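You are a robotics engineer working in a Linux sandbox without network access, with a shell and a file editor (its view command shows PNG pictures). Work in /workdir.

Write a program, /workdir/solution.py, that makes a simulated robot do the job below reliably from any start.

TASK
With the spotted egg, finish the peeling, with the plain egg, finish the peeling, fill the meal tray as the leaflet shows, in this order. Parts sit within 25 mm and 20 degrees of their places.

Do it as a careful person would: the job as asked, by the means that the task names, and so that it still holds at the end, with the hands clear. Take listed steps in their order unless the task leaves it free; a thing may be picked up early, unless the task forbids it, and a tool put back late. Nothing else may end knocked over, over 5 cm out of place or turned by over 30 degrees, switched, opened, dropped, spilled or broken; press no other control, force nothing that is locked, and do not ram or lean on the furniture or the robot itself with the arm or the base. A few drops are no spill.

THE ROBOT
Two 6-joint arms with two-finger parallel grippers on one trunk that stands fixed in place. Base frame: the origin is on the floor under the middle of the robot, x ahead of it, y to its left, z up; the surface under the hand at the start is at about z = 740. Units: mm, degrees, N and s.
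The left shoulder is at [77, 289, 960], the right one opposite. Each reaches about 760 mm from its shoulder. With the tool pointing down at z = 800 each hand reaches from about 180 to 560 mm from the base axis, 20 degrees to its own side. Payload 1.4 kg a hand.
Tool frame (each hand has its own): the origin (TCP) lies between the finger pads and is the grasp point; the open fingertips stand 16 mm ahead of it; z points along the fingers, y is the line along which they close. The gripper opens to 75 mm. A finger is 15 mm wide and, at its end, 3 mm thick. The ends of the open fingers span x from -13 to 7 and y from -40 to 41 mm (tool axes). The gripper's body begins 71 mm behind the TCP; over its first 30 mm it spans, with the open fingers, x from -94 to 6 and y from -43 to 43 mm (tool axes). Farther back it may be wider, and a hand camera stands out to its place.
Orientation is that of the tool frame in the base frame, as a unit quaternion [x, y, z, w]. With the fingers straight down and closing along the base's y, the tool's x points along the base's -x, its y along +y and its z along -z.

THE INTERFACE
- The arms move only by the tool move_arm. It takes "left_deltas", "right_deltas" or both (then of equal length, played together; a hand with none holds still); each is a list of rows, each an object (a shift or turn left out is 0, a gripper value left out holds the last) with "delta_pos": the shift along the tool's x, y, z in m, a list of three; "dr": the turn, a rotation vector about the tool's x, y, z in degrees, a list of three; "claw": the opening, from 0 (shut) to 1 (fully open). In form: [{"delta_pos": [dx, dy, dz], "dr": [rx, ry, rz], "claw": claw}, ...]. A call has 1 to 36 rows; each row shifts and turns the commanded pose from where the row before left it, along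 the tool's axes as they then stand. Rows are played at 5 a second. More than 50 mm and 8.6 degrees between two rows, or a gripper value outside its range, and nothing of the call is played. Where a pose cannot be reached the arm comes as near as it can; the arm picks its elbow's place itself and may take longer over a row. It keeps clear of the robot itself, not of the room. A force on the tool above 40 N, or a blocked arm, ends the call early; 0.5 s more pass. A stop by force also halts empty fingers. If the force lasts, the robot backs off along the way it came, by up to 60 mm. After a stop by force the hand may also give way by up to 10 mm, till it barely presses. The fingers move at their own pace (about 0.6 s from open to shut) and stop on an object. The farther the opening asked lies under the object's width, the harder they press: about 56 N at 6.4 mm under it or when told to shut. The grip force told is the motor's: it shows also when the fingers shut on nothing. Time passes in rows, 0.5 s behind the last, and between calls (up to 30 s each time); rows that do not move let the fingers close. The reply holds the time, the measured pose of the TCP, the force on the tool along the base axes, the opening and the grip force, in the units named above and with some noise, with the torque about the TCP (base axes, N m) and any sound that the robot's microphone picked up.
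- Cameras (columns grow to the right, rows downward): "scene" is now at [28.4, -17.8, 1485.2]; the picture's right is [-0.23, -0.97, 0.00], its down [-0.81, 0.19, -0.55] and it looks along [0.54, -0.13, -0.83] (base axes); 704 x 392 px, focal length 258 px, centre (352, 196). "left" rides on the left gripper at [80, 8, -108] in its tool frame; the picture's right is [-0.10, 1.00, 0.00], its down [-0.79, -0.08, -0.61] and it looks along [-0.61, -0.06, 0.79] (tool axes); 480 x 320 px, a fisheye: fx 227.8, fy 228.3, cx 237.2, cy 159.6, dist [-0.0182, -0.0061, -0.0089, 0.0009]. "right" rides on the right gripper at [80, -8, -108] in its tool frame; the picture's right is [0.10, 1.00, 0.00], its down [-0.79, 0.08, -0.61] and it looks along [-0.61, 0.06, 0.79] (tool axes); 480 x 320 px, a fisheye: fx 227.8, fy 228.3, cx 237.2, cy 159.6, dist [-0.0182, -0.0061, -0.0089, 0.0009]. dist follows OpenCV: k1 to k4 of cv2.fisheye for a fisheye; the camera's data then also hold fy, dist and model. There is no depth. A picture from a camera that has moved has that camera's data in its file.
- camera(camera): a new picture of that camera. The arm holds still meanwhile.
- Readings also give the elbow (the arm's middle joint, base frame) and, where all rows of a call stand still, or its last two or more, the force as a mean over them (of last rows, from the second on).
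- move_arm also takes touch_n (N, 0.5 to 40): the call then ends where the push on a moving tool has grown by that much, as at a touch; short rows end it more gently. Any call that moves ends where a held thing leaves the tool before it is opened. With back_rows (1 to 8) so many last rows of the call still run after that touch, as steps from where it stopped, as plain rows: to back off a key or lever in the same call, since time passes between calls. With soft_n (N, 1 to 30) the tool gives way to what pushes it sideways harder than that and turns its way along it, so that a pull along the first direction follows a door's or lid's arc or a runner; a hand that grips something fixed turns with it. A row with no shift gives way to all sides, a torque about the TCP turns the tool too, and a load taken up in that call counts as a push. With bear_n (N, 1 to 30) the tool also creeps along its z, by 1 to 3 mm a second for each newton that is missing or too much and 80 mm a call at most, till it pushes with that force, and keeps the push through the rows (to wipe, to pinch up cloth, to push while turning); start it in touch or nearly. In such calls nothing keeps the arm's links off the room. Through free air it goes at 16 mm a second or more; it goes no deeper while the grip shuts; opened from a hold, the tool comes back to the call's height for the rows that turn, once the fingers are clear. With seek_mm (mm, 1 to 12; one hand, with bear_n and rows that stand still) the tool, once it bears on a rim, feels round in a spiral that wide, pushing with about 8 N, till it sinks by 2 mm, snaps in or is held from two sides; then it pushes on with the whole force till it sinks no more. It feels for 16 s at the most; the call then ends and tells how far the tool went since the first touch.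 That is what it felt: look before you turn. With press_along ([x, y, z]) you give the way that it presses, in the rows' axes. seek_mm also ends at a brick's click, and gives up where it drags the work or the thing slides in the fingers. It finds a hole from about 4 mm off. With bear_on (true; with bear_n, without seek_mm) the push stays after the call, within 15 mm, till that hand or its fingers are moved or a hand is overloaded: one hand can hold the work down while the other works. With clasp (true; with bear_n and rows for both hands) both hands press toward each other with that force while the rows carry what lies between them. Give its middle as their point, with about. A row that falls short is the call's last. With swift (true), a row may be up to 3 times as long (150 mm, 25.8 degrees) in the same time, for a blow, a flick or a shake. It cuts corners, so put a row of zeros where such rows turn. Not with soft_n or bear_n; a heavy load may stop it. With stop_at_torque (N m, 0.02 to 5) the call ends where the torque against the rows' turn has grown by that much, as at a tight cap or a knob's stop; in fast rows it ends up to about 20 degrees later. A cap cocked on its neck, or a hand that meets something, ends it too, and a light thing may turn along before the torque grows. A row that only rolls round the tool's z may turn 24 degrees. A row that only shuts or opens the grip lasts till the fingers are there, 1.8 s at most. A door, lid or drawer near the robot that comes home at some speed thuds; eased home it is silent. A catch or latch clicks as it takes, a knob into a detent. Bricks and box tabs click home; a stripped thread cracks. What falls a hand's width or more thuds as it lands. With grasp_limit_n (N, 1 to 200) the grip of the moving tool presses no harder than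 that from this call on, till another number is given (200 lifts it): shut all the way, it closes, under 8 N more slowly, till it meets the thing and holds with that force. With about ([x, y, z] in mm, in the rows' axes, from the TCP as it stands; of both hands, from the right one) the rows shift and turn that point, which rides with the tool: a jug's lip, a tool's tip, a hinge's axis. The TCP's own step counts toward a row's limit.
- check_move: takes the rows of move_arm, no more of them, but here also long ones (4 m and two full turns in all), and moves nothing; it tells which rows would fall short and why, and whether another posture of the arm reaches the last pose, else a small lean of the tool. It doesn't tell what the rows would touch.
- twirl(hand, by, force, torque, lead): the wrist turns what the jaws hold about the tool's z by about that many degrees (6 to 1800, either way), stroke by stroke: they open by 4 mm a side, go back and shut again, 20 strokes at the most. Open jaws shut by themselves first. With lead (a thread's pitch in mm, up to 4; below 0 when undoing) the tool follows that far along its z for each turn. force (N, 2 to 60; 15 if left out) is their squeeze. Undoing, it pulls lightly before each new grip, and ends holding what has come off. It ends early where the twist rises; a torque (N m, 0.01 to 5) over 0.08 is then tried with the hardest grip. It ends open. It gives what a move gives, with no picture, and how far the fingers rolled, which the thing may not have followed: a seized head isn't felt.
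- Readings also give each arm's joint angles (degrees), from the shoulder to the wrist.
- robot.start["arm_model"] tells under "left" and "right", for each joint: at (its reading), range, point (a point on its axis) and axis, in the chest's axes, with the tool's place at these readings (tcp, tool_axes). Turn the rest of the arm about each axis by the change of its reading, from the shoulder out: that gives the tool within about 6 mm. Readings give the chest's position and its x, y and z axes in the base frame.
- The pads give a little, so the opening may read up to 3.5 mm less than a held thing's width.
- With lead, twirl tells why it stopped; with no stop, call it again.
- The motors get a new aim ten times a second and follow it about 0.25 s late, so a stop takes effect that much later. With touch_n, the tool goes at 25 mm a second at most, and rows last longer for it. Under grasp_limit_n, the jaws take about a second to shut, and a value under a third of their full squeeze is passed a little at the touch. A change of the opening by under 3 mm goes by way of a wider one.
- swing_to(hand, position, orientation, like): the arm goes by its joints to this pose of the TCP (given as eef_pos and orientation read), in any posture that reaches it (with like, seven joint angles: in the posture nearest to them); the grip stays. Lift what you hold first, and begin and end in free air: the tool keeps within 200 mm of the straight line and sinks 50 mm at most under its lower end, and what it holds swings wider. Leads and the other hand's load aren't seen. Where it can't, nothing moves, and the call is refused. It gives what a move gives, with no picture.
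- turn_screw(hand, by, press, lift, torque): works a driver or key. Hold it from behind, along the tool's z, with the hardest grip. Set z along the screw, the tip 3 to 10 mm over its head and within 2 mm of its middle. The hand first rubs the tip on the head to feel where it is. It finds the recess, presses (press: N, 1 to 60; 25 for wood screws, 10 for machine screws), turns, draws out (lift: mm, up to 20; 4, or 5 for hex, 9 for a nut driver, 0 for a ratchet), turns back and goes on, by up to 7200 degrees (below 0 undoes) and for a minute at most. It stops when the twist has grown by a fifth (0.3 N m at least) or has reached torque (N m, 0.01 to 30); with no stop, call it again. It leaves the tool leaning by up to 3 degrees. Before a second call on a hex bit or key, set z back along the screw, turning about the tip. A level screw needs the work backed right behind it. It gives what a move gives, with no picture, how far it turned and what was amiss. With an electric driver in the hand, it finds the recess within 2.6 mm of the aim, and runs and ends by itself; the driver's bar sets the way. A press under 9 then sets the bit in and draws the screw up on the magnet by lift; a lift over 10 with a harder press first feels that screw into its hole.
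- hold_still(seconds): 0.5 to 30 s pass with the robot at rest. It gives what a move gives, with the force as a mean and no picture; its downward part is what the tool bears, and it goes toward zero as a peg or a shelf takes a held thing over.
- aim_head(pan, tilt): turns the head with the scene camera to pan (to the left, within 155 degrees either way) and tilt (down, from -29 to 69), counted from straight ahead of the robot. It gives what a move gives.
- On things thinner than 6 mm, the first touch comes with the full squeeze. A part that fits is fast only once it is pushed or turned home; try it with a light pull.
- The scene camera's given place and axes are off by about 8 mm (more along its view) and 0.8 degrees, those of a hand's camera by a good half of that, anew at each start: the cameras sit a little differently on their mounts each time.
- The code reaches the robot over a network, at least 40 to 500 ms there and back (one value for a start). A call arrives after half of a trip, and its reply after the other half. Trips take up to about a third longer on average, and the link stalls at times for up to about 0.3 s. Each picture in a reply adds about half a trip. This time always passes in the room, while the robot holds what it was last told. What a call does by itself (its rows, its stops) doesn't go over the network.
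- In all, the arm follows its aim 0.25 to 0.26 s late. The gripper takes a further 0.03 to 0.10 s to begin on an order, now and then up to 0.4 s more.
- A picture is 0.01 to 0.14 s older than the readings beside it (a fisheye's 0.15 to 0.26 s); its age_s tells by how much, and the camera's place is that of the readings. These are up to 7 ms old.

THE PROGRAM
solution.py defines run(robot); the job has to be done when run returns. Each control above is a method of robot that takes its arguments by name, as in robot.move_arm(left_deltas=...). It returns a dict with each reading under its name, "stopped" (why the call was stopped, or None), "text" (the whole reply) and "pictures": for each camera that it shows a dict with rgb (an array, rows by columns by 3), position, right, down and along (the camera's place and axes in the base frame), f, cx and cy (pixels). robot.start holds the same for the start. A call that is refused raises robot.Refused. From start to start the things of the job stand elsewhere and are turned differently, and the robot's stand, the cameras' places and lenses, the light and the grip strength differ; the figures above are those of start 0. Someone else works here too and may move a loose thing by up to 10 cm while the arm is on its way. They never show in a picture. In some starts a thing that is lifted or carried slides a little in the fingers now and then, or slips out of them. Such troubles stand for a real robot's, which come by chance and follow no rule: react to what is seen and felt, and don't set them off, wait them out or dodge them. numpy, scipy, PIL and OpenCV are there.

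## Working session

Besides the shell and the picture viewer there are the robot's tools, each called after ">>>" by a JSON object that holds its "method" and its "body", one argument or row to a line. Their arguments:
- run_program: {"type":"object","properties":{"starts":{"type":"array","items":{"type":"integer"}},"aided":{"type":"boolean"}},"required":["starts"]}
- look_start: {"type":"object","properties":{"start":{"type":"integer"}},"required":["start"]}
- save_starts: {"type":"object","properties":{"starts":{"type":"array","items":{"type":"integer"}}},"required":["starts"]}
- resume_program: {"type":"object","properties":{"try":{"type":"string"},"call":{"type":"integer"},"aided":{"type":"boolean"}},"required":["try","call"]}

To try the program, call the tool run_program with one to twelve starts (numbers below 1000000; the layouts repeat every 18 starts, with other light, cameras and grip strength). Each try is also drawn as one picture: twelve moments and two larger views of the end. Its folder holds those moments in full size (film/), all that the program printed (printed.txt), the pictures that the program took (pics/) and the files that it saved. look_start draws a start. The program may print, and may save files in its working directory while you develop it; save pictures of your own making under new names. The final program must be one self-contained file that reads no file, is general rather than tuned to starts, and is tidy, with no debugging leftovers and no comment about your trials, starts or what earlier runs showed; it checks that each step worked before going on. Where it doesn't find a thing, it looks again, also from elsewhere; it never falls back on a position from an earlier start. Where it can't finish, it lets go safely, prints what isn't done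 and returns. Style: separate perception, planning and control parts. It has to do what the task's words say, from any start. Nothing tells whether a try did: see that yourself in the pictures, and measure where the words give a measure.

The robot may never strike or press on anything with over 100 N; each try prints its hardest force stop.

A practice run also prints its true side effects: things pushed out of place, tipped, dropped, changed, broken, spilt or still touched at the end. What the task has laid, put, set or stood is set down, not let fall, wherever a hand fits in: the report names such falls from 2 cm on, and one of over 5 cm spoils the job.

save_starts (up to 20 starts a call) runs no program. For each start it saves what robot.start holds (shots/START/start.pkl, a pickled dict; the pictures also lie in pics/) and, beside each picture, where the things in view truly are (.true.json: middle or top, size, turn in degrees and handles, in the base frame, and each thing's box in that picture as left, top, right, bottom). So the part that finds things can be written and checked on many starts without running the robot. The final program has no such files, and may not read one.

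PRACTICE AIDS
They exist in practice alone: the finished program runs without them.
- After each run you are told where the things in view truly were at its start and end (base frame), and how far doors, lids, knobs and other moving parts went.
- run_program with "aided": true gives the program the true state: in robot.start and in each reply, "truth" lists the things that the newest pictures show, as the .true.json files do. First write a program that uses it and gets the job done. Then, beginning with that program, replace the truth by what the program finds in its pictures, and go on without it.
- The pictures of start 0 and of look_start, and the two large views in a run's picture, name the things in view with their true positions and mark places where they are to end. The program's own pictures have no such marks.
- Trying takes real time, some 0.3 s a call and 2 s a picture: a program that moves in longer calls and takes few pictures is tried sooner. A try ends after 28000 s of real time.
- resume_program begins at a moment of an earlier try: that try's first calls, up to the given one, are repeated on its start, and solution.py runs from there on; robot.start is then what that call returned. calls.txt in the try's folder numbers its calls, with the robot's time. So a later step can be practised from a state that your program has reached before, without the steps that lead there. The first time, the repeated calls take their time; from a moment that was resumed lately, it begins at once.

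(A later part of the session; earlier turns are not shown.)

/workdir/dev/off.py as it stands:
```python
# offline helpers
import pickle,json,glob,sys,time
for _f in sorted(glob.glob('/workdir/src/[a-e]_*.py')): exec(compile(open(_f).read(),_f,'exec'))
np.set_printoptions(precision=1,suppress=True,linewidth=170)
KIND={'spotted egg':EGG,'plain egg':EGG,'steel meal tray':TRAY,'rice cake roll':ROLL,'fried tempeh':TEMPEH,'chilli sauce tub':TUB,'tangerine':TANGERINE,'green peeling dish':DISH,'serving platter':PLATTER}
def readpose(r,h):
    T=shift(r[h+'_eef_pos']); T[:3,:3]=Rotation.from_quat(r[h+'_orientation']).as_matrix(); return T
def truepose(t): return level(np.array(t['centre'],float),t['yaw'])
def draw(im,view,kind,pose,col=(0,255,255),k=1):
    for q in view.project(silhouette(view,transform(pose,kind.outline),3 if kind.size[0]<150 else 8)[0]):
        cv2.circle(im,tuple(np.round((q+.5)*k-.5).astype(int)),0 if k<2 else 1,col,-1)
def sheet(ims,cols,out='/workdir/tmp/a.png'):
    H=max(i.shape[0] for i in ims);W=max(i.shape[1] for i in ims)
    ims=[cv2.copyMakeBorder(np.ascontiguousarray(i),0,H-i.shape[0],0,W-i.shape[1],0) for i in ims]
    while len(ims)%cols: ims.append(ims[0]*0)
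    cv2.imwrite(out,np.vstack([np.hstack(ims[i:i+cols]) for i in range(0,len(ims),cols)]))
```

```bash
cd /workdir && cat src/c_planning.py
```

```text
# ======================================================================
# Planning
# ======================================================================

HOVER = 55.0            # how far the hand waits and looks above a grasp or a place
RELEASE_GAP = 2.0       # room that each finger needs to let go
PLATFORM_EDGE, PLATFORM_TOP = 180.0, 900.0


# ---------------------------------------------------------------- clearance

def hand_model():
    """Points on the hand (tool frame): x, y, z, how it moves with the half opening, room it needs."""
    sections = ((16, (-6, 0, 6), 3, 0), (10, (-9, 7), 4.5, 0), (4, (-13, -3, 7), 6, 0), (-3, (-18, 7), 8, 0),
                (-11, (-24, -8, 7), 10, 1), (-30, (-48, -20, 7), 17, 2), (-52, (-92, -64, -36, -14, 7), 27, 4))
    fingers = [(x, side * y, z, side, room) for z, xs, thickness, room in sections
               for x in xs for y in (0, thickness) for side in (1, -1)]
    body = [(x, y, z, 0, 5) for x in (-94, -60, -27, 6) for y in (-43, 0, 43) for z in (-60, -100)]
    camera_and_wrist = [(90, 0, -121, 0, 28), (45, 0, -110, 0, 22), (-44, 0, -166, 0, 60)]
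    return np.array(fingers + body + camera_and_wrist, float)


HAND = hand_model()
FINGERTIPS = HAND[HAND[:, 2] >= 10]


def hand_points(model, tools, openings):
    return transform(tools, model[:, :3] + np.multiply.outer(np.divide(openings, 2), model[:, 3])[..., None] * Y)


def distance_to_things(things, points):
    distance = np.full(points.shape[:-1], 99.0)
    for thing in things:
        radius = np.hypot(*thing.kind.half[:2])
        near = (abs(points - at(thing.pose)) < np.array([radius, radius, thing.kind.half[2]]) + 75).all(-1)
        distance[near] = np.minimum(distance[near], thing.distance(points[near]))
    return distance


def distance_to_room(table, points, top=True):
    """Distance to the robot's platform, the leaflet and the table top."""
    distance = np.maximum(points[..., 0] - PLATFORM_EDGE, points[..., 2] - PLATFORM_TOP)
    if top:
        distance = np.minimum(distance, points[..., 2] - TABLE_Z)
    if table.leaflet is not None:
        local = transform(inverse(table.leaflet @ turn(Y, LEAFLET_LEAN)), points)
        outside = np.maximum(np.maximum(-local[..., 0], abs(local[..., 1]) - LEAFLET_WIDTH / 2), local[..., 2] - LEAFLET_LENGTH)
        distance = np.minimum(distance, outside - 8)
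    return distance


def others(table, thing):
    return [other for other in table.things if other is not thing]


def hand_clearance(table, things, tools, openings, model=HAND):
    points = hand_points(model, tools, openings)
    return (np.minimum(distance_to_things(things, points), distance_to_room(table, points)) - model[:, 4]).min(-1)


def ring_round(kind, height):
    """Points round a food (its own frame) at a height above its underside."""
    inset = kind.edge - np.sqrt(kind.edge ** 2 - max(kind.edge - height, 0) ** 2)
    ring = rounded_rectangle(*(2 * (kind.half[:2] - inset)), kind.corner - inset, height - kind.half[2])
    return along_loop(ring, 11.0)[0]


def side_room(table, thing, poses):
    """Room beside a food that lies at each of these poses."""
    ring = np.vstack([ring_round(thing.kind, height) for height in (8, thing.kind.half[2] + 2)])
    points = transform(levelled(poses), ring)
    things = others(table, thing)
    room = distance_to_things([other for other in things if other.kind not in HOLLOWS], points)
    for vessel in (other for other in things if other.kind in HOLLOWS):
        room = np.minimum(room, vessel.distance(points, floor=False))
    return room.min(-1)


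def way_up(tools):
    """The upward direction in the plane of the fingers, along which the hand comes and goes."""
    closing = tools[..., :3, 1]
    return unit(Z - closing * closing[..., 2:])


def raised(tools, height=HOVER):
    return shift(height * way_up(tools)) @ tools


def shortfall(value, plenty, least):
    """A cost that is 0 from `plenty` on, grows to 1 at `least` and is endless below that."""
    return np.where(value < least, np.inf, ramp(value, plenty, least) ** 2)


def posture_cost(arm, tools):
    """Cost of working at these poses: for slanting, for coming near the end of the arm's reach,
    and for leaving the pose that the arm has."""
    lean, tilt = np.degrees(np.arcsin(tools[..., 2, :2].clip(-1, 1))).T * [[-1], [1]]
    margin = np.minimum(arm.reach_margin(tools), arm.reach_margin(raised(tools)))
    staying = ramp(norm((at(tools) - at(arm.pose))[..., :2]), 80, 10) * ramp(angle_between(tools, arm.pose), 40, 0)
    return ((lean - 5) / 35) ** 2 + (tilt / 25) ** 2 + 3 * shortfall(margin, 18, 2) + 1.5 * (1 - staying)


def litter_at(table, points, radius):
    """How much loose shell lies within a radius of each point, seen from above."""
    pieces = transform(table.dish.pose, np.array(table.litter)) if table.litter else []
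    return sum((ramp(norm((points - piece)[..., :2]), radius, radius - 16) for piece in pieces), np.zeros(points.shape[:-1]))


def crowding_cost(table, thing, tools, widths, gaps, least):
    """Cost for the want of room when the hand comes down to these poses with its fingers
    `gaps` away from a thing, and closes on it."""
    around = others(table, thing)
    room = np.minimum(hand_clearance(table, around, tools, widths + 2 * gaps),
                      hand_clearance(table, around, tools, widths + gaps / 2, FINGERTIPS))
    free = room >= least
    for height in (12, 30):
        room[free] = np.minimum(room[free], hand_clearance(table, around, raised(tools[free], height), (widths + 2 * gaps)[free]))
    return 4 * shortfall(room, 7, least)


# ---------------------------------------------------------------- grasps

@dataclass
class Grasps:
    """Ways of gripping one thing; each field has one entry for each way."""
    tool: np.ndarray
    width: np.ndarray
    gap: np.ndarray
    cost: np.ndarray

    def __getitem__(self, which):
        return Grasps(self.tool[which], self.width[which], self.gap[which], self.cost[which])


def width_along(kind, directions):
    """What the fingers must span to close on a food along these directions (its own frame)."""
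    if kind in (EGG, TANGERINE):
        return norm(directions * kind.size)
    dx, dy, dz = abs(directions).T
    if kind is TUB:
        return kind.size[1] + 10 * dz
    square = np.hypot(dy, dz)
    return (kind.size[1] + 13 * dx) / square + (kind is TEMPEH) * kind.size[2] * dz


def either_way(*values):
    return sorted({0, *values, *np.negative(values)})


def tools_at(thing, closing, lean, tilt, overlap, offset=0.0, height=0.0):
    """Tool poses whose fingertips reach `overlap` past a point of a thing, and the widths that they span.
    The point lies `offset` along the thing and `height` above its middle."""
    frame = levelled(thing.pose)
    tools = (frame @ shift(np.outer(offset, X) + np.outer(height, Z)) @ tool_attitude(closing, lean, tilt)
             @ shift(np.outer(overlap - FINGERTIP, Z) + np.outer(np.clip(overlap / 5, 0, 3), X)))
    return tools, width_along(thing.kind, (inverse(frame) @ tools)[:, :3, 1])


def with_gaps(tools, widths, costs):
    """Grasps with a generous and with a tight gap between the open fingers and the thing."""
    gaps = np.minimum(9, (FULL_OPENING - 2 - widths) / 2)
    grasps = Grasps(np.vstack([tools, tools]), np.r_[widths, widths], np.r_[gaps, np.minimum(gaps, 4.5)], np.r_[costs, costs + 1])
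    return grasps[grasps.gap > 4]


def grasps_for(thing, firm=True):
    """Candidate grasps. A firm one serves to carry the thing; any other only to draw it nearer."""
    kind = thing.kind
    skews = [0] if firm else either_way(12, 24, 34, 44)
    closings = np.arange(0, 360, 15) if kind.period in (0, 360) else np.add.outer([90, 270], skews).ravel()
    if kind in (TEMPEH, TUB):
        tilts, heights = [0] if firm else either_way(8, 16, 24), kind.half[2] - np.array([6.5, 4])
    else:
        tilts, heights = either_way(10, 20, 28) if firm else either_way(10, 20, 28, 35, 41), [0] if firm else [0, 4]
    offsets = {ROLL: either_way(12, 24) if firm else either_way(25, 38, 46),
               TEMPEH: either_way(10) if firm else either_way(14, 24)}.get(kind, [0])
    leans = np.arange(-25, 54, 6) if firm else np.r_[-7:36:7, 40:57:3]
    closing, lean, tilt, overlap, offset, height = combinations(
        closings, leans, tilts, [10, 6] if firm else [6, 2, -2], offsets, heights)
    tools, widths = tools_at(thing, closing, lean, tilt, overlap, offset, height)
    lengthwise = abs(dot(tools[:, :3, 1], thing.pose[:3, 0])) * (kind.period > 0)
    return with_gaps(tools, widths, 40 * lengthwise ** 2 * (1 - lengthwise ** 2) + (offset / 22) ** 2
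                     + ((10 - overlap) / 6) ** 2 + (height - heights[0]) / 3)


def angle_between(A, B):
    return np.degrees(np.arccos(np.clip((np.sum(A[..., :3, :3] * B[..., :3, :3], (-1, -2)) - 1) / 2, -1, 1)))


def is_close(A, B):
    """Whether what a hand sees from one pose still holds at another."""
    return norm(at(A) - at(B)) < 18 and angle_between(A, B) < 14


def feasible_grasps(table, arm, thing, grasps, batch=250):
    """Those grasps that the arm can take, with their whole cost, in batches from the cheapest on."""
    fingertips = hand_points(np.array([[0, 4, FINGERTIP, 1], [0, -4, FINGERTIP, -1]]), grasps.tool, grasps.width)
    costs = grasps.cost + posture_cost(arm, grasps.tool) + 3 * litter_at(table, fingertips, 26).sum(-1)
    grasps = replace(grasps, cost=costs)[np.argsort(costs)[:np.isfinite(costs).sum()]]
    for first in range(0, len(grasps.cost), batch):
        some = grasps[first:first + batch]
        least = some.cost[0]
        some.cost = some.cost + crowding_cost(table, thing, some.tool, some.width, some.gap, 1.0)
        clear = hand_clearance(table, [thing], some.tool, some.width + 2 * some.gap) > 0
        yield least, some[np.isfinite(some.cost) & clear]


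# ---------------------------------------------------------------- places

@dataclass
class Places:
    """Poses in which a thing may be laid down, and what each costs."""
    pose: np.ndarray
    cost: np.ndarray
    play: float = RELEASE_GAP   # room that the hand needs there on each side


def with_slants(kind, poses, costs):
    """Places at these level poses, with the slants at which a kind may be let go."""
    rolls = {EGG: np.arange(-180, 180, 12), ROLL: either_way(8, 15), TANGERINE: either_way(12), TEMPEH: either_way(7)}
    pitches = {EGG: either_way(9), TANGERINE: either_way(12)}
    which, roll, pitch = combinations(np.flatnonzero(np.isfinite(costs)), rolls.get(kind, [0]), pitches.get(kind, [0]))
    slant = {EGG: 0, TEMPEH: 1 / 6}.get(kind, 1 / 12)
    return Places(poses[which] @ turn(Y, pitch) @ turn(X, roll), costs[which] + (pitch / 9) ** 2 + (slant * roll) ** 2)


def places_near(table, thing, target, hand, fine=False):
    """The target and those poses near it that will do as well."""
    kind = thing.kind
    yaws = np.arange(0, 360, 15) if not kind.period else np.add.outer(np.arange(0, 360, kind.period), either_way(6, 12)).ravel()
    inward = unit((arm_base(hand) - at(target)) * [1, 1, 0])
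    moves = np.outer([0, 6, 12], inward)
    if fine:
        moves = np.vstack([moves, transform(attitude(target), np.stack(combinations(*[either_way(2.5, 5)] * 2, [0]), -1))])
    move, yaw = combinations(np.arange(len(moves)), yaws)
    poses = shift(moves[move]) @ target @ turn(Z, yaw)
    return with_slants(kind, poses, (norm(moves[move]) / 9) ** 2 + (wrap(yaw, kind.period or 15) / 9) ** 2
                       + 3 * shortfall(side_room(table, thing, poses), 4, -1))


def meal_place(table, thing):
    """Where the leaflet puts a food."""
    x, y, yaw = next(row[2:] for row in MEAL if row[0] == thing.name)
    pose = table.tray.pose @ level([x, y, 0], yaw)
    return level(table.at_rest(thing.kind, at(pose)), yaw_of(pose))


def is_served(table, food, distance, angle):
    """Whether a food lies in its compartment, and within a distance and an angle of the leaflet's place."""
    if food.pose is None or table.tray.pose is None:
        return False
    place = meal_place(table, food)
    turned = wrap(yaw_of(food.pose) - yaw_of(place), 180) * (food.kind.period > 0)
    foot = transform(inverse(table.tray.pose) @ levelled(food.pose), ring_round(food.kind, 8))
    return norm(at(food.pose) - at(place)) < distance and abs(turned) < angle and hollow_distance(TRAY, foot, False).max() < 4


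def release_opening(table, thing, tool, width):
    """How wide the fingers may open to let go without pushing what stands beside them."""
    openings = np.minimum(width + 2 * np.arange(RELEASE_GAP, 8), FULL_OPENING)
    room = hand_clearance(table, others(table, thing), np.stack([tool] * len(openings)), openings)
    return openings[room >= min(1.5, room[0] - 0.3)].max()


@dataclass
class Move:
    """A way for one arm to grip a thing and to lay it down."""
    arm: object
    grasp: Grasps
    place: np.ndarray       # the tool's pose when the thing is down
    cost: float


def best_place(table, arm, thing, grasps, places, bound=np.inf):
    """The cheapest move with one of these grasps to one of these places, if it costs less than `bound`."""
    move = None
    for some in np.array_split(np.argsort(grasps.cost), 1 + len(grasps.cost) * len(places.cost) // 30000):
        grasp, place = combinations(some, np.arange(len(places.cost)))
        holds = inverse(thing.pose) @ grasps.tool
        cost = grasps.cost[grasp] + places.cost[place]
        worthwhile = (cost < bound) & (dot(places.pose[place, 2, :3], holds[grasp, :3, 2]) < -0.45)
        grasp, place, cost = grasp[worthwhile], place[worthwhile], cost[worthwhile]
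        tools = places.pose[place] @ holds[grasp]
        cost = cost + posture_cost(arm, tools)
        for batch in np.array_split(np.argsort(cost), 1 + len(cost) // 300):
            batch = batch[cost[batch] < bound]
            if not len(batch):
                break
            total = cost[batch] + crowding_cost(table, thing, tools[batch], grasps.width[grasp[batch]], places.play, -1.0)
            if total.min() < bound:
                best = batch[total.argmin()]
                move, bound = Move(arm, grasps[grasp[best]], tools[best], total.min()), total.min() - 0.2
    return move


def plan_move(table, arm, thing, grasps, places, bound=np.inf):
    """The cheapest move of a thing from where it lies to one of the places, or None."""
    move = None
    for least, some in feasible_grasps(table, arm, thing, grasps):
        if not len(places.cost) or least + places.cost.min() >= bound:
            break
        move = best_place(table, arm, thing, some, places, bound) or move
        bound = bound if move is None else move.cost - 0.3
    return move


def cheapest(arms, plan):
    """The cheapest of the moves that plan(arm, bound) gives, or None."""
    best = None
    for arm in arms:
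        best = plan(arm, np.inf if best is None else best.cost) or best
    return best


def free_places(table, thing, positions, yaws, cost_of, most=120):
    """The cheapest level poses among these at which a food can lie by itself outside the tray, and their costs."""
    positions = np.array([table.at_rest(thing.kind, position) for position in positions.reshape(-1, 3)
                          if not table.tray.covers(position) and (thing.kind is EGG or not table.dish.covers(position))])
    which, yaw = combinations(np.arange(len(positions)), yaws)
    poses = level(positions[which], yaw)
    around = distance_to_room(table, transform(poses, ring_round(thing.kind, 8)), top=False).min(-1)
    cost = 3 * shortfall(np.minimum(side_room(table, thing, poses), around), 35, 4)
    poses, cost = poses[np.isfinite(cost)], cost[np.isfinite(cost)]
    cost = cost + cost_of(poses)
    keep = np.argsort(cost)[:min(most, np.isfinite(cost).sum())]
    return poses[keep], cost[keep]


def relay_places(table, arms, thing, target):
    """Free places at which one of the arms could grip a thing in the way that its target calls for."""
    grasps = grasps_for(thing)
    lowest = (hand_points(HAND, grasps.tool, grasps.width + 18)[..., 2] - HAND[:, 4]).min(-1)
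    grasps = grasps[lowest > at(thing.pose)[2] - thing.kind.half[2] + 1.5]
    last = cheapest(arms, lambda arm, bound: best_place(
        table, arm, thing, grasps, places_near(table, thing, target, arm.hand), bound))
    if last is None:
        return None
    hold = inverse(levelled(thing.pose)) @ last.grasp.tool

    def cost_of(poses):
        cost = posture_cost(last.arm, poses @ hold) + norm(at(poses) - at(thing.pose)) / 150
        cost[norm((at(poses) - arm_base(last.arm.hand))[:, :2]) > 520] += 3
        some = np.argsort(cost)[:1500]
        crowding = np.full(len(cost), np.inf)
        crowding[some] = crowding_cost(table, thing, poses[some] @ hold, np.full(len(some), last.grasp.width), 9.0, 1.0)
        return cost + crowding

    positions = ground_grid(np.array([470.0, -60, 0]), (190, 450), 35)
    return with_slants(thing.kind, *free_places(table, thing, positions, yaw_of(thing.pose) + np.arange(0, 360, 20), cost_of))


def spare_places(table, thing):
    """Free places close to a held thing."""
    yaws = yaw_of(thing.pose) + np.arange(-60, 61, 20)
    return with_slants(thing.kind, *free_places(table, thing, ground_grid(at(thing.pose), 280, 28), yaws,
                                                lambda poses: norm(at(poses) - at(thing.pose)) / 40, 400))


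def nearer_places(table, arm, thing):
    """Free places close by at which a far thing would be easier for an arm to grip."""
    def strain(poses):
        across = abs(np.sin(np.radians(yaw_of(poses) - azimuth(arm.hand, at(poses))))) * (thing.kind.period > 0)
        return norm((at(poses) - arm_base(arm.hand))[..., :2]) + 90 * across

    def cost_of(poses):
        return 6 * shortfall(strain(thing.pose) - strain(poses), 130, 15) + norm(at(poses) - at(thing.pose)) / 60

    yaws = yaw_of(thing.pose) + np.arange(-90, 91, 15)
    return with_slants(thing.kind, *free_places(table, thing, ground_grid(at(thing.pose), 180, 15), yaws, cost_of, 300))


# ---------------------------------------------------------------- peeling

# A piece of shell comes off when something has slid some way over it: the pads do that on the
# flanks, and the floor of the dish on the underside and the blunt end.

RUB_FROM, RUB_TO = 3.0, 16.0    # how far the fingertips reach past the egg's middle before and after a rub
SCOUR_SWAY = 9.0                # how far an egg is drawn over the floor to each side


def plan_rub(table, arm, egg, bound=np.inf):
    """The move whose grasp is the lower end of a stroke down an egg's flanks; or None."""
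    closing, lean, tilt = combinations(np.add.outer([90, 270], either_way(8)).ravel(), np.arange(-10, 27, 4), either_way(5))
    tools, widths = tools_at(egg, closing, lean, tilt, np.full(len(lean), RUB_TO - 1))
    off_flank = np.degrees(np.arccos(abs(tools[:, :3, 1] @ egg.pose[:3, 1]).clip(0, 1)))
    costs = (wrap(closing, 90) / 6) ** 2 + (lean / 14) ** 2 + (tilt / 5) ** 2 + shortfall(-off_flank, -15, -32)
    best = min((some[some.cost.argmin()] for _, some in feasible_grasps(table, arm, egg, with_gaps(tools, widths, costs))
                if len(some.cost)), key=lambda grasp: grasp.cost, default=None)
    return Move(arm, best, best.tool, best.cost) if best is not None and best.cost < bound else None


def places_in_dish(table, arm, egg, cost_of, most):
    """The cheapest free level poses for an egg in the dish, and their costs.
    `cost_of` gets the poses and how far each lies beyond the middle of the dish."""
    outward = unit((at(table.dish.pose) - arm_base(arm.hand)) * [1, 1, 0])
    grid = transform(table.dish.pose, ground_grid(np.zeros(3), DISH.half[:2] - 38, 8).reshape(-1, 3))
    return free_places(table, egg, grid, yaw_of(egg.pose) + np.array(either_way(12, 24, 45, 90)), most=most, cost_of=lambda poses: (
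        cost_of(poses, dot(at(poses) - at(table.dish.pose), outward)) + (wrap(yaw_of(poses) - yaw_of(egg.pose)) / 45) ** 2))


def resting_places(table, arm, egg):
    """Places on the near side of the dish where an egg lies with its flanks level, and with room all round."""
    def cost_of(poses, beyond):
        beside = transform(poses, np.array([[44.0, 0, 0], [-44, 0, 0], [0, 40, 0], [0, -40, 0]]))
        room = distance_to_things(others(table, egg), beside + 8 * Z).min(-1)
        return (3 * litter_at(table, at(poses), 40) + 1.5 * litter_at(table, beside, 26).sum(-1)
                + 3 * ramp(room, 14, -6) ** 2 + ((beyond + 20) / 25) ** 2)

    poses, costs = places_in_dish(table, arm, egg, cost_of, 25)
    which, roll = combinations(np.arange(len(costs)), np.arange(-180, 180, 10))
    return Places(poses[which] @ turn(X, roll), costs[which] + np.minimum((wrap(roll, 180) / 14) ** 2, 9 + abs(wrap(roll, 180)) / 10))


def scouring_places(table, arm, egg, piece):
    """Clean places on the far side of the dish where an egg would touch the floor with a piece of its shell."""
    def cost_of(poses, beyond):
        return 6 * litter_at(table, at(poses), 42) + 5 * ramp(beyond, 48, -10) + norm(at(poses) - at(egg.pose)) / 80

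    poses, costs = places_in_dish(table, arm, egg, cost_of, 25)
    roll_now = np.degrees(np.arctan2(egg.pose[2, 1], egg.pose[2, 2]))
    rolls, pitches = (roll_now + np.array(either_way(10)), [-52, -60, -68]) if piece == CAP else (roll_now + np.arange(0, 360, 10), [0])
    which, roll, pitch = combinations(np.arange(len(costs)), rolls, pitches)
    poses = poses[which] @ turn(Y, pitch) @ turn(X, roll)
    poses[:, 2, 3] += norm(poses[:, 2, :3] * EGG.half) - EGG.half[2]
    off_floor = np.degrees(np.arccos(np.clip(-poses[:, 2, :3] @ SHELL_PIECES[piece], -1, 1)))
    costs = costs[which] + 3 * (shortfall(-off_floor, -20, -40) if piece == CAP else shortfall(-off_floor, -8, -31))
    return Places(poses[np.isfinite(costs)], costs[np.isfinite(costs)], SCOUR_SWAY)


# ---------------------------------------------------------------- paths

def parking(hand):
    """A tool pose beside the work, out of the way of the other arm and of the scene camera."""
    return shift([260, 470 * SIDE[hand], 980]) @ tool_attitude(90 + 35 * SIDE[hand])


def viewpoint(arm, thing):
    """The move to a pose from which a hand's camera overlooks a vessel; None if the arm has none."""
    closing, lean, height = combinations(azimuth(arm.hand, at(thing.pose)) + 90 + np.arange(-60, 61, 20), [5, 15, 25, 40], [250, 220])
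    tools = tool_attitude(closing, lean)
    cameras = at(thing.pose) - transform(tools, unit(np.array([[-0.35, 0, 0.94]])))[:, 0] * height[:, None]
    tools = shift(cameras - transform(tools, np.array([[80.0, 0, -108]]))[:, 0]) @ tools
    costs = 3 * shortfall(arm.reach_margin(tools), 25, 5) + abs(lean - 15) / 20 + abs(wrap(closing - 90 - azimuth(arm.hand, at(tools)))) / 60
    return Move(arm, None, tools[costs.argmin()], costs.min()) if np.isfinite(costs.min()) else None


def waypoint(hand, tool):
    """A tool pose as azimuth, radius, height, closing direction against the azimuth, tilt and lean."""
    closing, tilt, lean = Rotation.from_matrix((tool @ turn(Y, 180))[:3, :3]).as_euler('ZXY', degrees=True)
    swing, offset = azimuth(hand, at(tool)), at(tool) - arm_base(hand)
    return np.array([swing, norm(offset[:2]), at(tool)[2], wrap(closing - swing), tilt, -lean])


def pose_at(hand, waypoints):
    swing, radius, z, closing, tilt, lean = waypoints.T
    position = np.c_[radius * np.cos(np.radians(swing)), radius * np.sin(np.radians(swing)), z] + arm_base(hand) * [1, 1, 0]
    return shift(position) @ tool_attitude(swing + closing + 90, lean, tilt)


def eased(length):
    """Shares of a leg for its rows, starting and ending softly; `length` is in full-speed rows."""
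    share = np.linspace(0, 1, 2 + int(1.5 * length))[1:]
    return share * share * (3 - 2 * share)


def straight(start, goal, pace):
    """Rows along a straight line, of at most `pace` mm each."""
    step = step_between(start, goal)
    return nudged(start, np.outer(eased(max(norm(step[:3]) / pace, norm(step[3:]) / min(7, pace / 3))), step))


def arc(hand, start, goal, pull, pace):
    """Rows that swing round the arm's base from one waypoint to another, drawn in by `pull` half way."""
    def poses(share):
        return pose_at(hand, start + np.outer(share, goal - start) - np.outer(np.sin(np.pi * share) * pull, np.eye(6)[1]))

    probe = poses(np.linspace(0, 1, 21))
    fastest = max(norm(np.diff(at(probe), axis=0)).max() / pace, angle_between(probe[:-1], probe[1:]).max() / min(7.5, pace / 5))
    return poses(eased(20 * fastest))


def plan_path(table, arm, goal, opening, load=None):
    """Rows from the arm's pose to a goal, over the things between, and no higher than need be.
    `load` is the thing in the hand."""
    things = others(table, load)
    pace, wanted = (45, 22) if load is None else (30, 13)

    def clearance(tools):
        room = hand_clearance(table, things, tools, np.full(len(tools), opening))
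        if load is not None:
            points = np.vstack([ring_round(load.kind, height) for height in (1, 8, load.kind.half[2])])
            points = transform(tools @ inverse(arm.pose) @ levelled(load.pose), points)
            room = np.minimum(room, np.minimum(distance_to_things(things, points), distance_to_room(table, points)).min(-1))
        return room

    first, last = waypoint(arm.hand, arm.pose), waypoint(arm.hand, goal)
    ends = np.stack([arm.pose, goal])
    end_room, spare = clearance(ends), min(0.0, arm.reach_margin(ends).min()) - 0.5
    options = []
    for rise, pull in sorted(zip(*combinations([0, 15, 35, 65, 110, 170], [0, 40, 100, 180])), key=lambda o: o[0] + o[1] / 4):
        corners = [np.r_[end[:2], max(end[2], min(first[2], last[2]) + rise), end[3:]] for end in (first, last)]
        rows = np.vstack([arc(arm.hand, a, b, drawn_in, pace) for a, b, drawn_in in
                          ((first, corners[0], 0), (*corners, pull), (corners[1], last, 0)) if norm(b - a) > 0.01] or [goal[None]])
        needed = np.min(end_room[:, None] - 2 + 0.15 * norm(at(rows) - at(ends)[:, None]), 0).clip(max=wanted)
        lack = max(0, np.max(needed - clearance(rows))) + 3 * max(0, spare - arm.reach_margin(rows).min())
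        if lack == 0:
            return rows
        options.append((lack, len(options), rows))
    return min(options)[2]
```

```bash
cd /workdir && cat src/d_control.py && cat dev/trace.py dev/peelonly.py dev/plan.py dev/ed.py
```

```text
# ======================================================================
# Control
# ======================================================================

OUTWARD_DRIFT = 0.35    # of the hand, for each mm that its command lies below it


class Setback(Exception):
    """A step did not go as planned; the job looks again and retries."""


class Lost(Setback):
    """A thing is not where it was thought to be."""

    def __init__(self, thing):
        super().__init__(f'the {thing.name} is not where it was expected')
        self.thing = thing


class Arm:
    """One arm with its gripper and camera. Its poses are true ones: the readings with `bias` added."""

    def __init__(self, robot, hand):
        self.robot, self.hand = robot, hand
        self.bias = np.zeros(6)
        self.calibrated = False
        self.mounts = []            # measured errors of the camera's place on the hand
        self.tint = TABLE_TINT
        self._take(robot.start)
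        self.command = self.reading
        self.trim = np.zeros(6)     # what the command must be ahead of the pose, for sag and friction

    def _take(self, reply):
        self.reading = shift(reply[self.hand + '_eef_pos'])
        self.reading[:3, :3] = Rotation.from_quat(reply[self.hand + '_orientation']).as_matrix()
        self.opening = reply[self.hand + '_opening']
        self.reply = reply

    @property
    def pose(self):
        return nudged(self.reading, self.bias)

    @property
    def aim(self):
        """The pose that the arm was last told to take."""
        return nudged(nudged(self.command, -self.trim), self.bias)

    def reach_margin(self, tools):
        return reach_margin(self.hand, nudged(tools, -self.bias))

    def _within_reach(self, commands):
        inward = unit((arm_base(self.hand) - at(commands)) * [1, 1, 0])
        for _ in range(25):
            commands = shift(inward * (joints(self.hand, commands)[1] < 0.3)[:, None]) @ commands
        return commands

    def _play(self, commands, opening=None, **options):
        """Send a row for each commanded pose."""
        rows, before = [], self.command
        for command in commands:
            step = step_between(np.eye(4), inverse(before) @ command)
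            count = int(max(norm(step[:3]) / 49, norm(step[3:]) / 8.4)) + 1
            for pose in nudged(np.eye(4), np.outer(np.arange(count), step / count)):
                rows.append({'delta_pos': (pose[:3, :3].T @ step[:3] / count / 1000).tolist(), 'dr': (step[3:] / count).tolist()})
            before = command
        if opening is not None:
            rows[0]['claw'] = float(np.clip(opening / FULL_OPENING, 0, 1))
        for first in range(0, len(rows), 36):
            reply = self.robot.move_arm(**{self.hand + '_deltas': rows[first:first + 36]}, **options)
            self._take(reply)
            if reply['stopped'] or 'out of reach' in reply['text']:
                self.command, self.trim = self.reading, np.zeros(6)
                raise Setback(f"the {self.hand} arm stopped: {reply['stopped'] or 'out of reach'}")
        self.command = commands[-1]

    def follow(self, path, opening=None):
        self._play(self._within_reach(nudged(nudged(path, -self.bias), self.trim)), opening)

    def take_up_slack(self):
        """Carry the present lag of the arm over to the moves that follow."""
        self.trim = step_between(self.reading, self.command)

    def go(self, goal, pace, opening=None):
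        """Go straight to a pose."""
        self.follow(straight(self.aim, goal, pace), opening)

    def settle(self, goal, tolerance=1.3, axes=(1, 1, 1)):
        """Correct the command until the tool is at a pose, along the given base axes."""
        for _ in range(3):
            miss = step_between(self.pose, goal) * np.r_[axes, 1, 1, 1]
            if norm(miss[:3]) < tolerance:
                return
            self.trim = (self.trim + 0.9 * miss).clip([-14] * 3 + [-4] * 3, [14] * 3 + [4] * 3)
            self.go(goal, 8)

    def come_over(self, goal, height, opening=None):
        """Come to rest exactly above a pose, from somewhat higher up."""
        self.take_up_slack()
        above = dot(at(self.pose) - at(goal), way_up(goal))
        if norm(at(raised(goal, above)) - at(self.pose)) > 3 or angle_between(self.pose, goal) > 3:
            self.go(raised(goal, max(above, height)), 15, opening)
        self.go(raised(goal, height), 15, opening)
        self.settle(raised(goal, height), 2.0, (1, 1, 0))

    def come_down(self, goal):
        """Come down on a pose from just above it."""
        self.take_up_slack()
        above = dot(at(self.pose) - at(goal), way_up(goal))
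        if norm(at(raised(goal, above)) - at(self.pose)) > 1.5:
            self.go(raised(goal, above), 8)
            self.settle(raised(goal, above), 1.5, (1, 1, 0))
        self.go(goal, 9)

    def rise(self, height, pace=15):
        self.go(raised(self.pose, height), pace)

    def set_fingers(self, opening, rows=3):
        self._play([self.command] * rows, opening)

    def grip(self, force):
        """Shut the fingers with a force, and wait until they stand still."""
        self._play([self.command] * 2, 0, grasp_limit_n=force)
        for _ in range(5):
            before = self.opening
            self._play([self.command] * 2)
            if abs(self.opening - before) < 0.6:
                return

    def _pressing(self, pose, depth):
        """The aim with which the tool presses straight down at a pose. The soft joints
        give way outward under a load, so that aim lies inward as well as below."""
        inward = unit((arm_base(self.hand) - at(pose)) * [1, 1, 0])
        return shift(depth * (OUTWARD_DRIFT * inward - Z)) @ pose

    def stroke_down(self, length, enough):
        """Push the hand down step by step, for a length or until `enough()`; returns how far it went."""
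        start, gone, depth = self.pose, 0.0, 5.0
        while gone < length and depth < 36 and not enough():
            depth += 4
            self.go(self._pressing(shift(-gone * Z) @ start, depth), 6)
            gone, depth = at(start)[2] - at(self.pose)[2], depth + gone - (at(start)[2] - at(self.pose)[2])
        self.go(self.pose, 12)
        return gone

    def scour(self, pose, depth, sway):
        """Press what is held on the floor at a pose, and draw it to and fro along the closing line."""
        pressed, across = self._pressing(pose, depth), sway * unit(pose[:3, 1] * [1, 1, 0])
        stops = [self.aim] + [shift(side * across) @ pressed for side in (0, 1, -1, 1, -1, 0)] + [pose]
        self.follow(np.vstack([straight(a, b, 12) for a, b in zip(stops, stops[1:])]))

    def look(self):
        """A view of the hand's camera once it is steady, with the hand itself marked as hidden."""
        for _ in range(4):
            before = self.reading
            self._play([self.command])
            if norm(step_between(before, self.reading) * [1, 1, 1, 3, 3, 3]) < 2.5:
                break
        picture = self.robot.camera(camera=self.hand)['pictures'][self.hand]
        view = View(picture, camera_pose(picture), self.tint)
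        self.tint = view.tint
        mount = inverse(self.reading) @ view.pose
        if len(self.mounts) < 5 and self.opening > FULL_OPENING - 1.5:
            error = mount_error(view, self.reading)
            if error is not None:
                self.mounts.append(step_between(mount, inverse(self.reading) @ nudged(view.pose, error)))
        view.pose = self.pose @ nudged(mount, np.median(self.mounts or [np.zeros(6)], 0))
        hide_hand(view, self.pose, self.opening)
        return view

    def correct(self, step):
        """Add a measured error of the tool's pose to the bias."""
        self.bias = step_between(self.reading, nudged(self.pose, step))


# ---- development trace
import time as _time, pickle as _pickle, traceback as _tb
np.set_printoptions(precision=1, suppress=True, linewidth=200)
_LOG = open('trace.txt', 'w', buffering=1); _LOOKS = []; _S = {'t': 0, 'truth': None, 'pics': 0, 'calls': 0}
_KIND = {'spotted egg':EGG,'plain egg':EGG,'steel meal tray':TRAY,'rice cake roll':ROLL,'fried tempeh':TEMPEH,'chilli sauce tub':TUB,'tangerine':TANGERINE,'green peeling dish':DISH,'serving platter':PLATTER}
def _log(*a): print('%3d t%.0f' % (_S['calls'], _S['t']), *a, file=_LOG)
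def _ang(h, T):
    z, x, y = Rotation.from_matrix((T @ turn(Y, 180))[:3, :3]).as_euler('ZXY', degrees=True)
    return '%s%s(r%d c%d l%d t%d)' % (h[0], np.round(at(T)).astype(int).tolist(), norm((at(T) - arm_base(h))[:2]), wrap(z - azimuth(h, at(T))), -y, x)
class _Robot:
    def __init__(s, r): s.r = r; s.start = r.start; s.Refused = r.Refused
    def __getattr__(s, n):
        def call(**k):
            _S['calls'] += 1
            r = getattr(s.r, n)(**k); _S['t'] = r.get('t', _S['t'])
            if n == 'camera': _S['truth'] = r.get('truth'); _S['pics'] += 1; _S['picture'] = r['pictures'][k['camera']]
            x = [l for l in r['text'].split('\n') if not l.startswith(('t:', 'left_', 'right_', 'chest', 'head pan', 'left joints', 'right joints', 'stops so far'))]
            if x and n == 'move_arm': _log('   >>', x)
            return r
        return call
def _wrap(cls, name, after):
    f = getattr(cls, name) if cls else globals()[name]
    def g(*a, **k):
        t = _time.process_time(); r = f(*a, **k); after(r, _time.process_time() - t, *a, **k); return r
    setattr(cls, name, g) if cls else globals().__setitem__(name, g)
def _err(th):
    c = [t for t in _S['truth'] or [] if _KIND.get(t['name']) is th.kind and (th.kind is not EGG or t['name'] == th.name)]
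    if not c: return '%s%s' % (th.name[:4], np.round(at(th.pose)[:2]).astype(int).tolist())
    t = min(c, key=lambda t: norm(np.subtract(t['centre'], at(th.pose))))
    return '%s(%.0f,%.0f,%.0f;%.0f)' % (th.name[:4], *(at(th.pose) - t['centre']), wrap(yaw_of(th.pose) - t['yaw'], th.kind.period) if th.kind.period else 0) + ('~%.0f' % (np.degrees(np.arccos(np.clip(th.pose[2, :3] @ [0, -.375, .927], -1, 1))) - t['tilt']) if th.kind is EGG else '')
_look0 = Job.look
def _look(s, arm, *wanted):
    before = {t.name: t.pose for t in s.table.things}; bias = arm.bias; hold = s.hold; t = _time.process_time(); cal = arm.calibrated
    view, shown = _look0(s, arm, *wanted)
    _LOOKS.append(dict(picture={k: v for k, v in _S['picture'].items() if k != 'rgb'}, jpg=cv2.imencode('.png', view.rgb[..., ::-1])[1], hand=arm.hand, reading=arm.reading, opening=arm.opening, bias0=bias, bias=arm.bias, cam=view.pose,
        before=before, after={t.name: t.pose for t in s.table.things}, shown=[t.name for t in shown], wanted=[t.name for t in wanted], held=s.held and s.held.name, hold0=hold, hold=s.hold, truth=_S['truth'], leaflet=s.table.leaflet, calibrated=cal, tint=view.tint))
    _log('look#%d' % (len(_LOOKS) - 1), _ang(arm.hand, arm.pose), 'bias', arm.bias[2:5], *map(_err, shown), *['MISSING ' + w.name for w in wanted if w not in shown],
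         *(['held', _err(s.held), 'same' if s.hold is hold else step_between(hold, s.hold)] if s.held else []), 'cpu%.1f' % (_time.process_time() - t))
    return view, shown
Job.look = _look
_wrap(None, 'cheapest', lambda r, t, *a: _log('plan cpu%.1f' % t, r and '%.1f %s -> %s gap%.0f' % (r.cost, _ang(r.arm.hand, r.grasp.tool), _ang(r.arm.hand, r.place), r.grasp.gap)))
_wrap(None, 'survey', lambda r, t, v, tb: _log('survey cpu%.1f' % t, *map(_err, r), 'leaflet', tb.leaflet is not None and np.r_[at(tb.leaflet)[:2], yaw_of(tb.leaflet)]))
_wrap(None, 'shell_area', lambda r, t, *a: _log('area %.0f' % r))
_wrap(Arm, 'grip', lambda r, t, s, f: _log('grip', f, _ang(s.hand, s.pose), 'opening', s.opening, 'force', s.reply[s.hand + '_grasp_force']))
_wrap(Arm, 'stroke_down', lambda r, t, s, *a: _log('pressed %.1f' % r, _ang(s.hand, s.pose), 'opening', s.opening))
_wrap(Arm, 'scour', lambda r, t, s, p, *a: _log('scoured', _ang(s.hand, s.pose), 'miss', step_between(p, s.pose)[:3], 'opening', s.opening))
_wrap(Arm, 'come_down', lambda r, t, s, g: _log('down', _ang(s.hand, s.pose), 'miss', step_between(g, s.pose)))
for _n in ('rub_flanks', 'scour_egg'): _wrap(Job, _n, lambda r, t, s, e, w: _log('RUB', e.name, w, 'up', e.pose[2, :3] * 10))
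_wrap(Job, 'let_go', lambda r, t, s, a, o: _log('let go %.1f' % o))
_wrap(Job, 'serve', lambda r, t, s, f: _log('SERVED', f.name, step_between(meal_place(s.table, f), levelled(f.pose))[[0, 1, 5]]))
_rec0 = Job.recover
def _rec(s, e): _log('SETBACK', e); return _rec0(s, e)
Job.recover = _rec
_run0 = run
def run(robot):
    try: _run0(_Robot(robot))
    except Exception: _log(_tb.format_exc()); print(_tb.format_exc()[-500:])
    finally: _log('end pics', _S['pics'], 'cpu %.0f' % _time.process_time()); _pickle.dump(_LOOKS, open('looks.pkl', 'wb'))
def _work(self):
    table = self.table
    self.survey([table.dish, table.tray, table.platter, *table.foods])
    self.overlook(table.dish, *table.eggs)
    for egg in table.eggs:
        self.peel(egg)
        self.overlook(table.dish, *table.eggs); _log('PEELED')
Job.work = _work
exec(open('/workdir/dev/off.py').read()); exec(open('/workdir/dev/layouts.py').read())
class FakeArm:
    def __init__(s,h): s.hand=h; s.pose=level([260,470*SIDE[h],980],0)@tool_attitude(90+35*SIDE[h])
    def reach_margin(s,T): return reach_margin(s.hand,T)
ARMS=[FakeArm('left'),FakeArm('right')]
def table_of(s):
    tb=Table(); L=layout(s); used=[]
    for th in [tb.dish,tb.tray,tb.platter]+tb.foods:
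        if th.kind is EGG:
            th.pose=level(at(tb.dish.pose)+([0,40,10] if 'spot' in th.name else [-5,-42,10]),-16 if 'spot' in th.name else 9)@turn(X,-22); continue
        t=next(t for t in L if KIND.get(t['name']) is th.kind and all(norm(np.subtract(t['centre'],u))>10 for u in used)); used.append(t['centre'])
        th.pose=truepose(t)
    tb.leaflet=find_leaflet(View(*(lambda p:(p,camera_pose(p)))(pickle.load(open(f'/workdir/shots/{s}/start.pkl','rb'))['pictures']['scene'])))
    if s in(4,14): tb.leaflet=level([780,50,740.],0)
    return tb
def ang(h,T):
    z,x,y=Rotation.from_matrix((T@turn(Y,180))[:3,:3]).as_euler('ZXY',degrees=True)
    return '(r%d c%d l%d t%d)'%(norm((at(T)-arm_base(h))[:2]),wrap(z-azimuth(h,at(T))),-y,x)
A,B,C,D,E=['/workdir/src/'+n for n in ('a_geometry.py','b_perception.py','c_planning.py','d_control.py','e_job.py')]
def sub(f,a,b,n=1):
    s=open(f).read(); assert s.count(a)>=1,(f,a); open(f,'w').write(s.replace(a,b,n))
def between(f,a,b,new):
    s=open(f).read(); i=s.index(a); j=s.index(b,i+1) if b else len(s); open(f,'w').write(s[:i]+new+s[j:])
```

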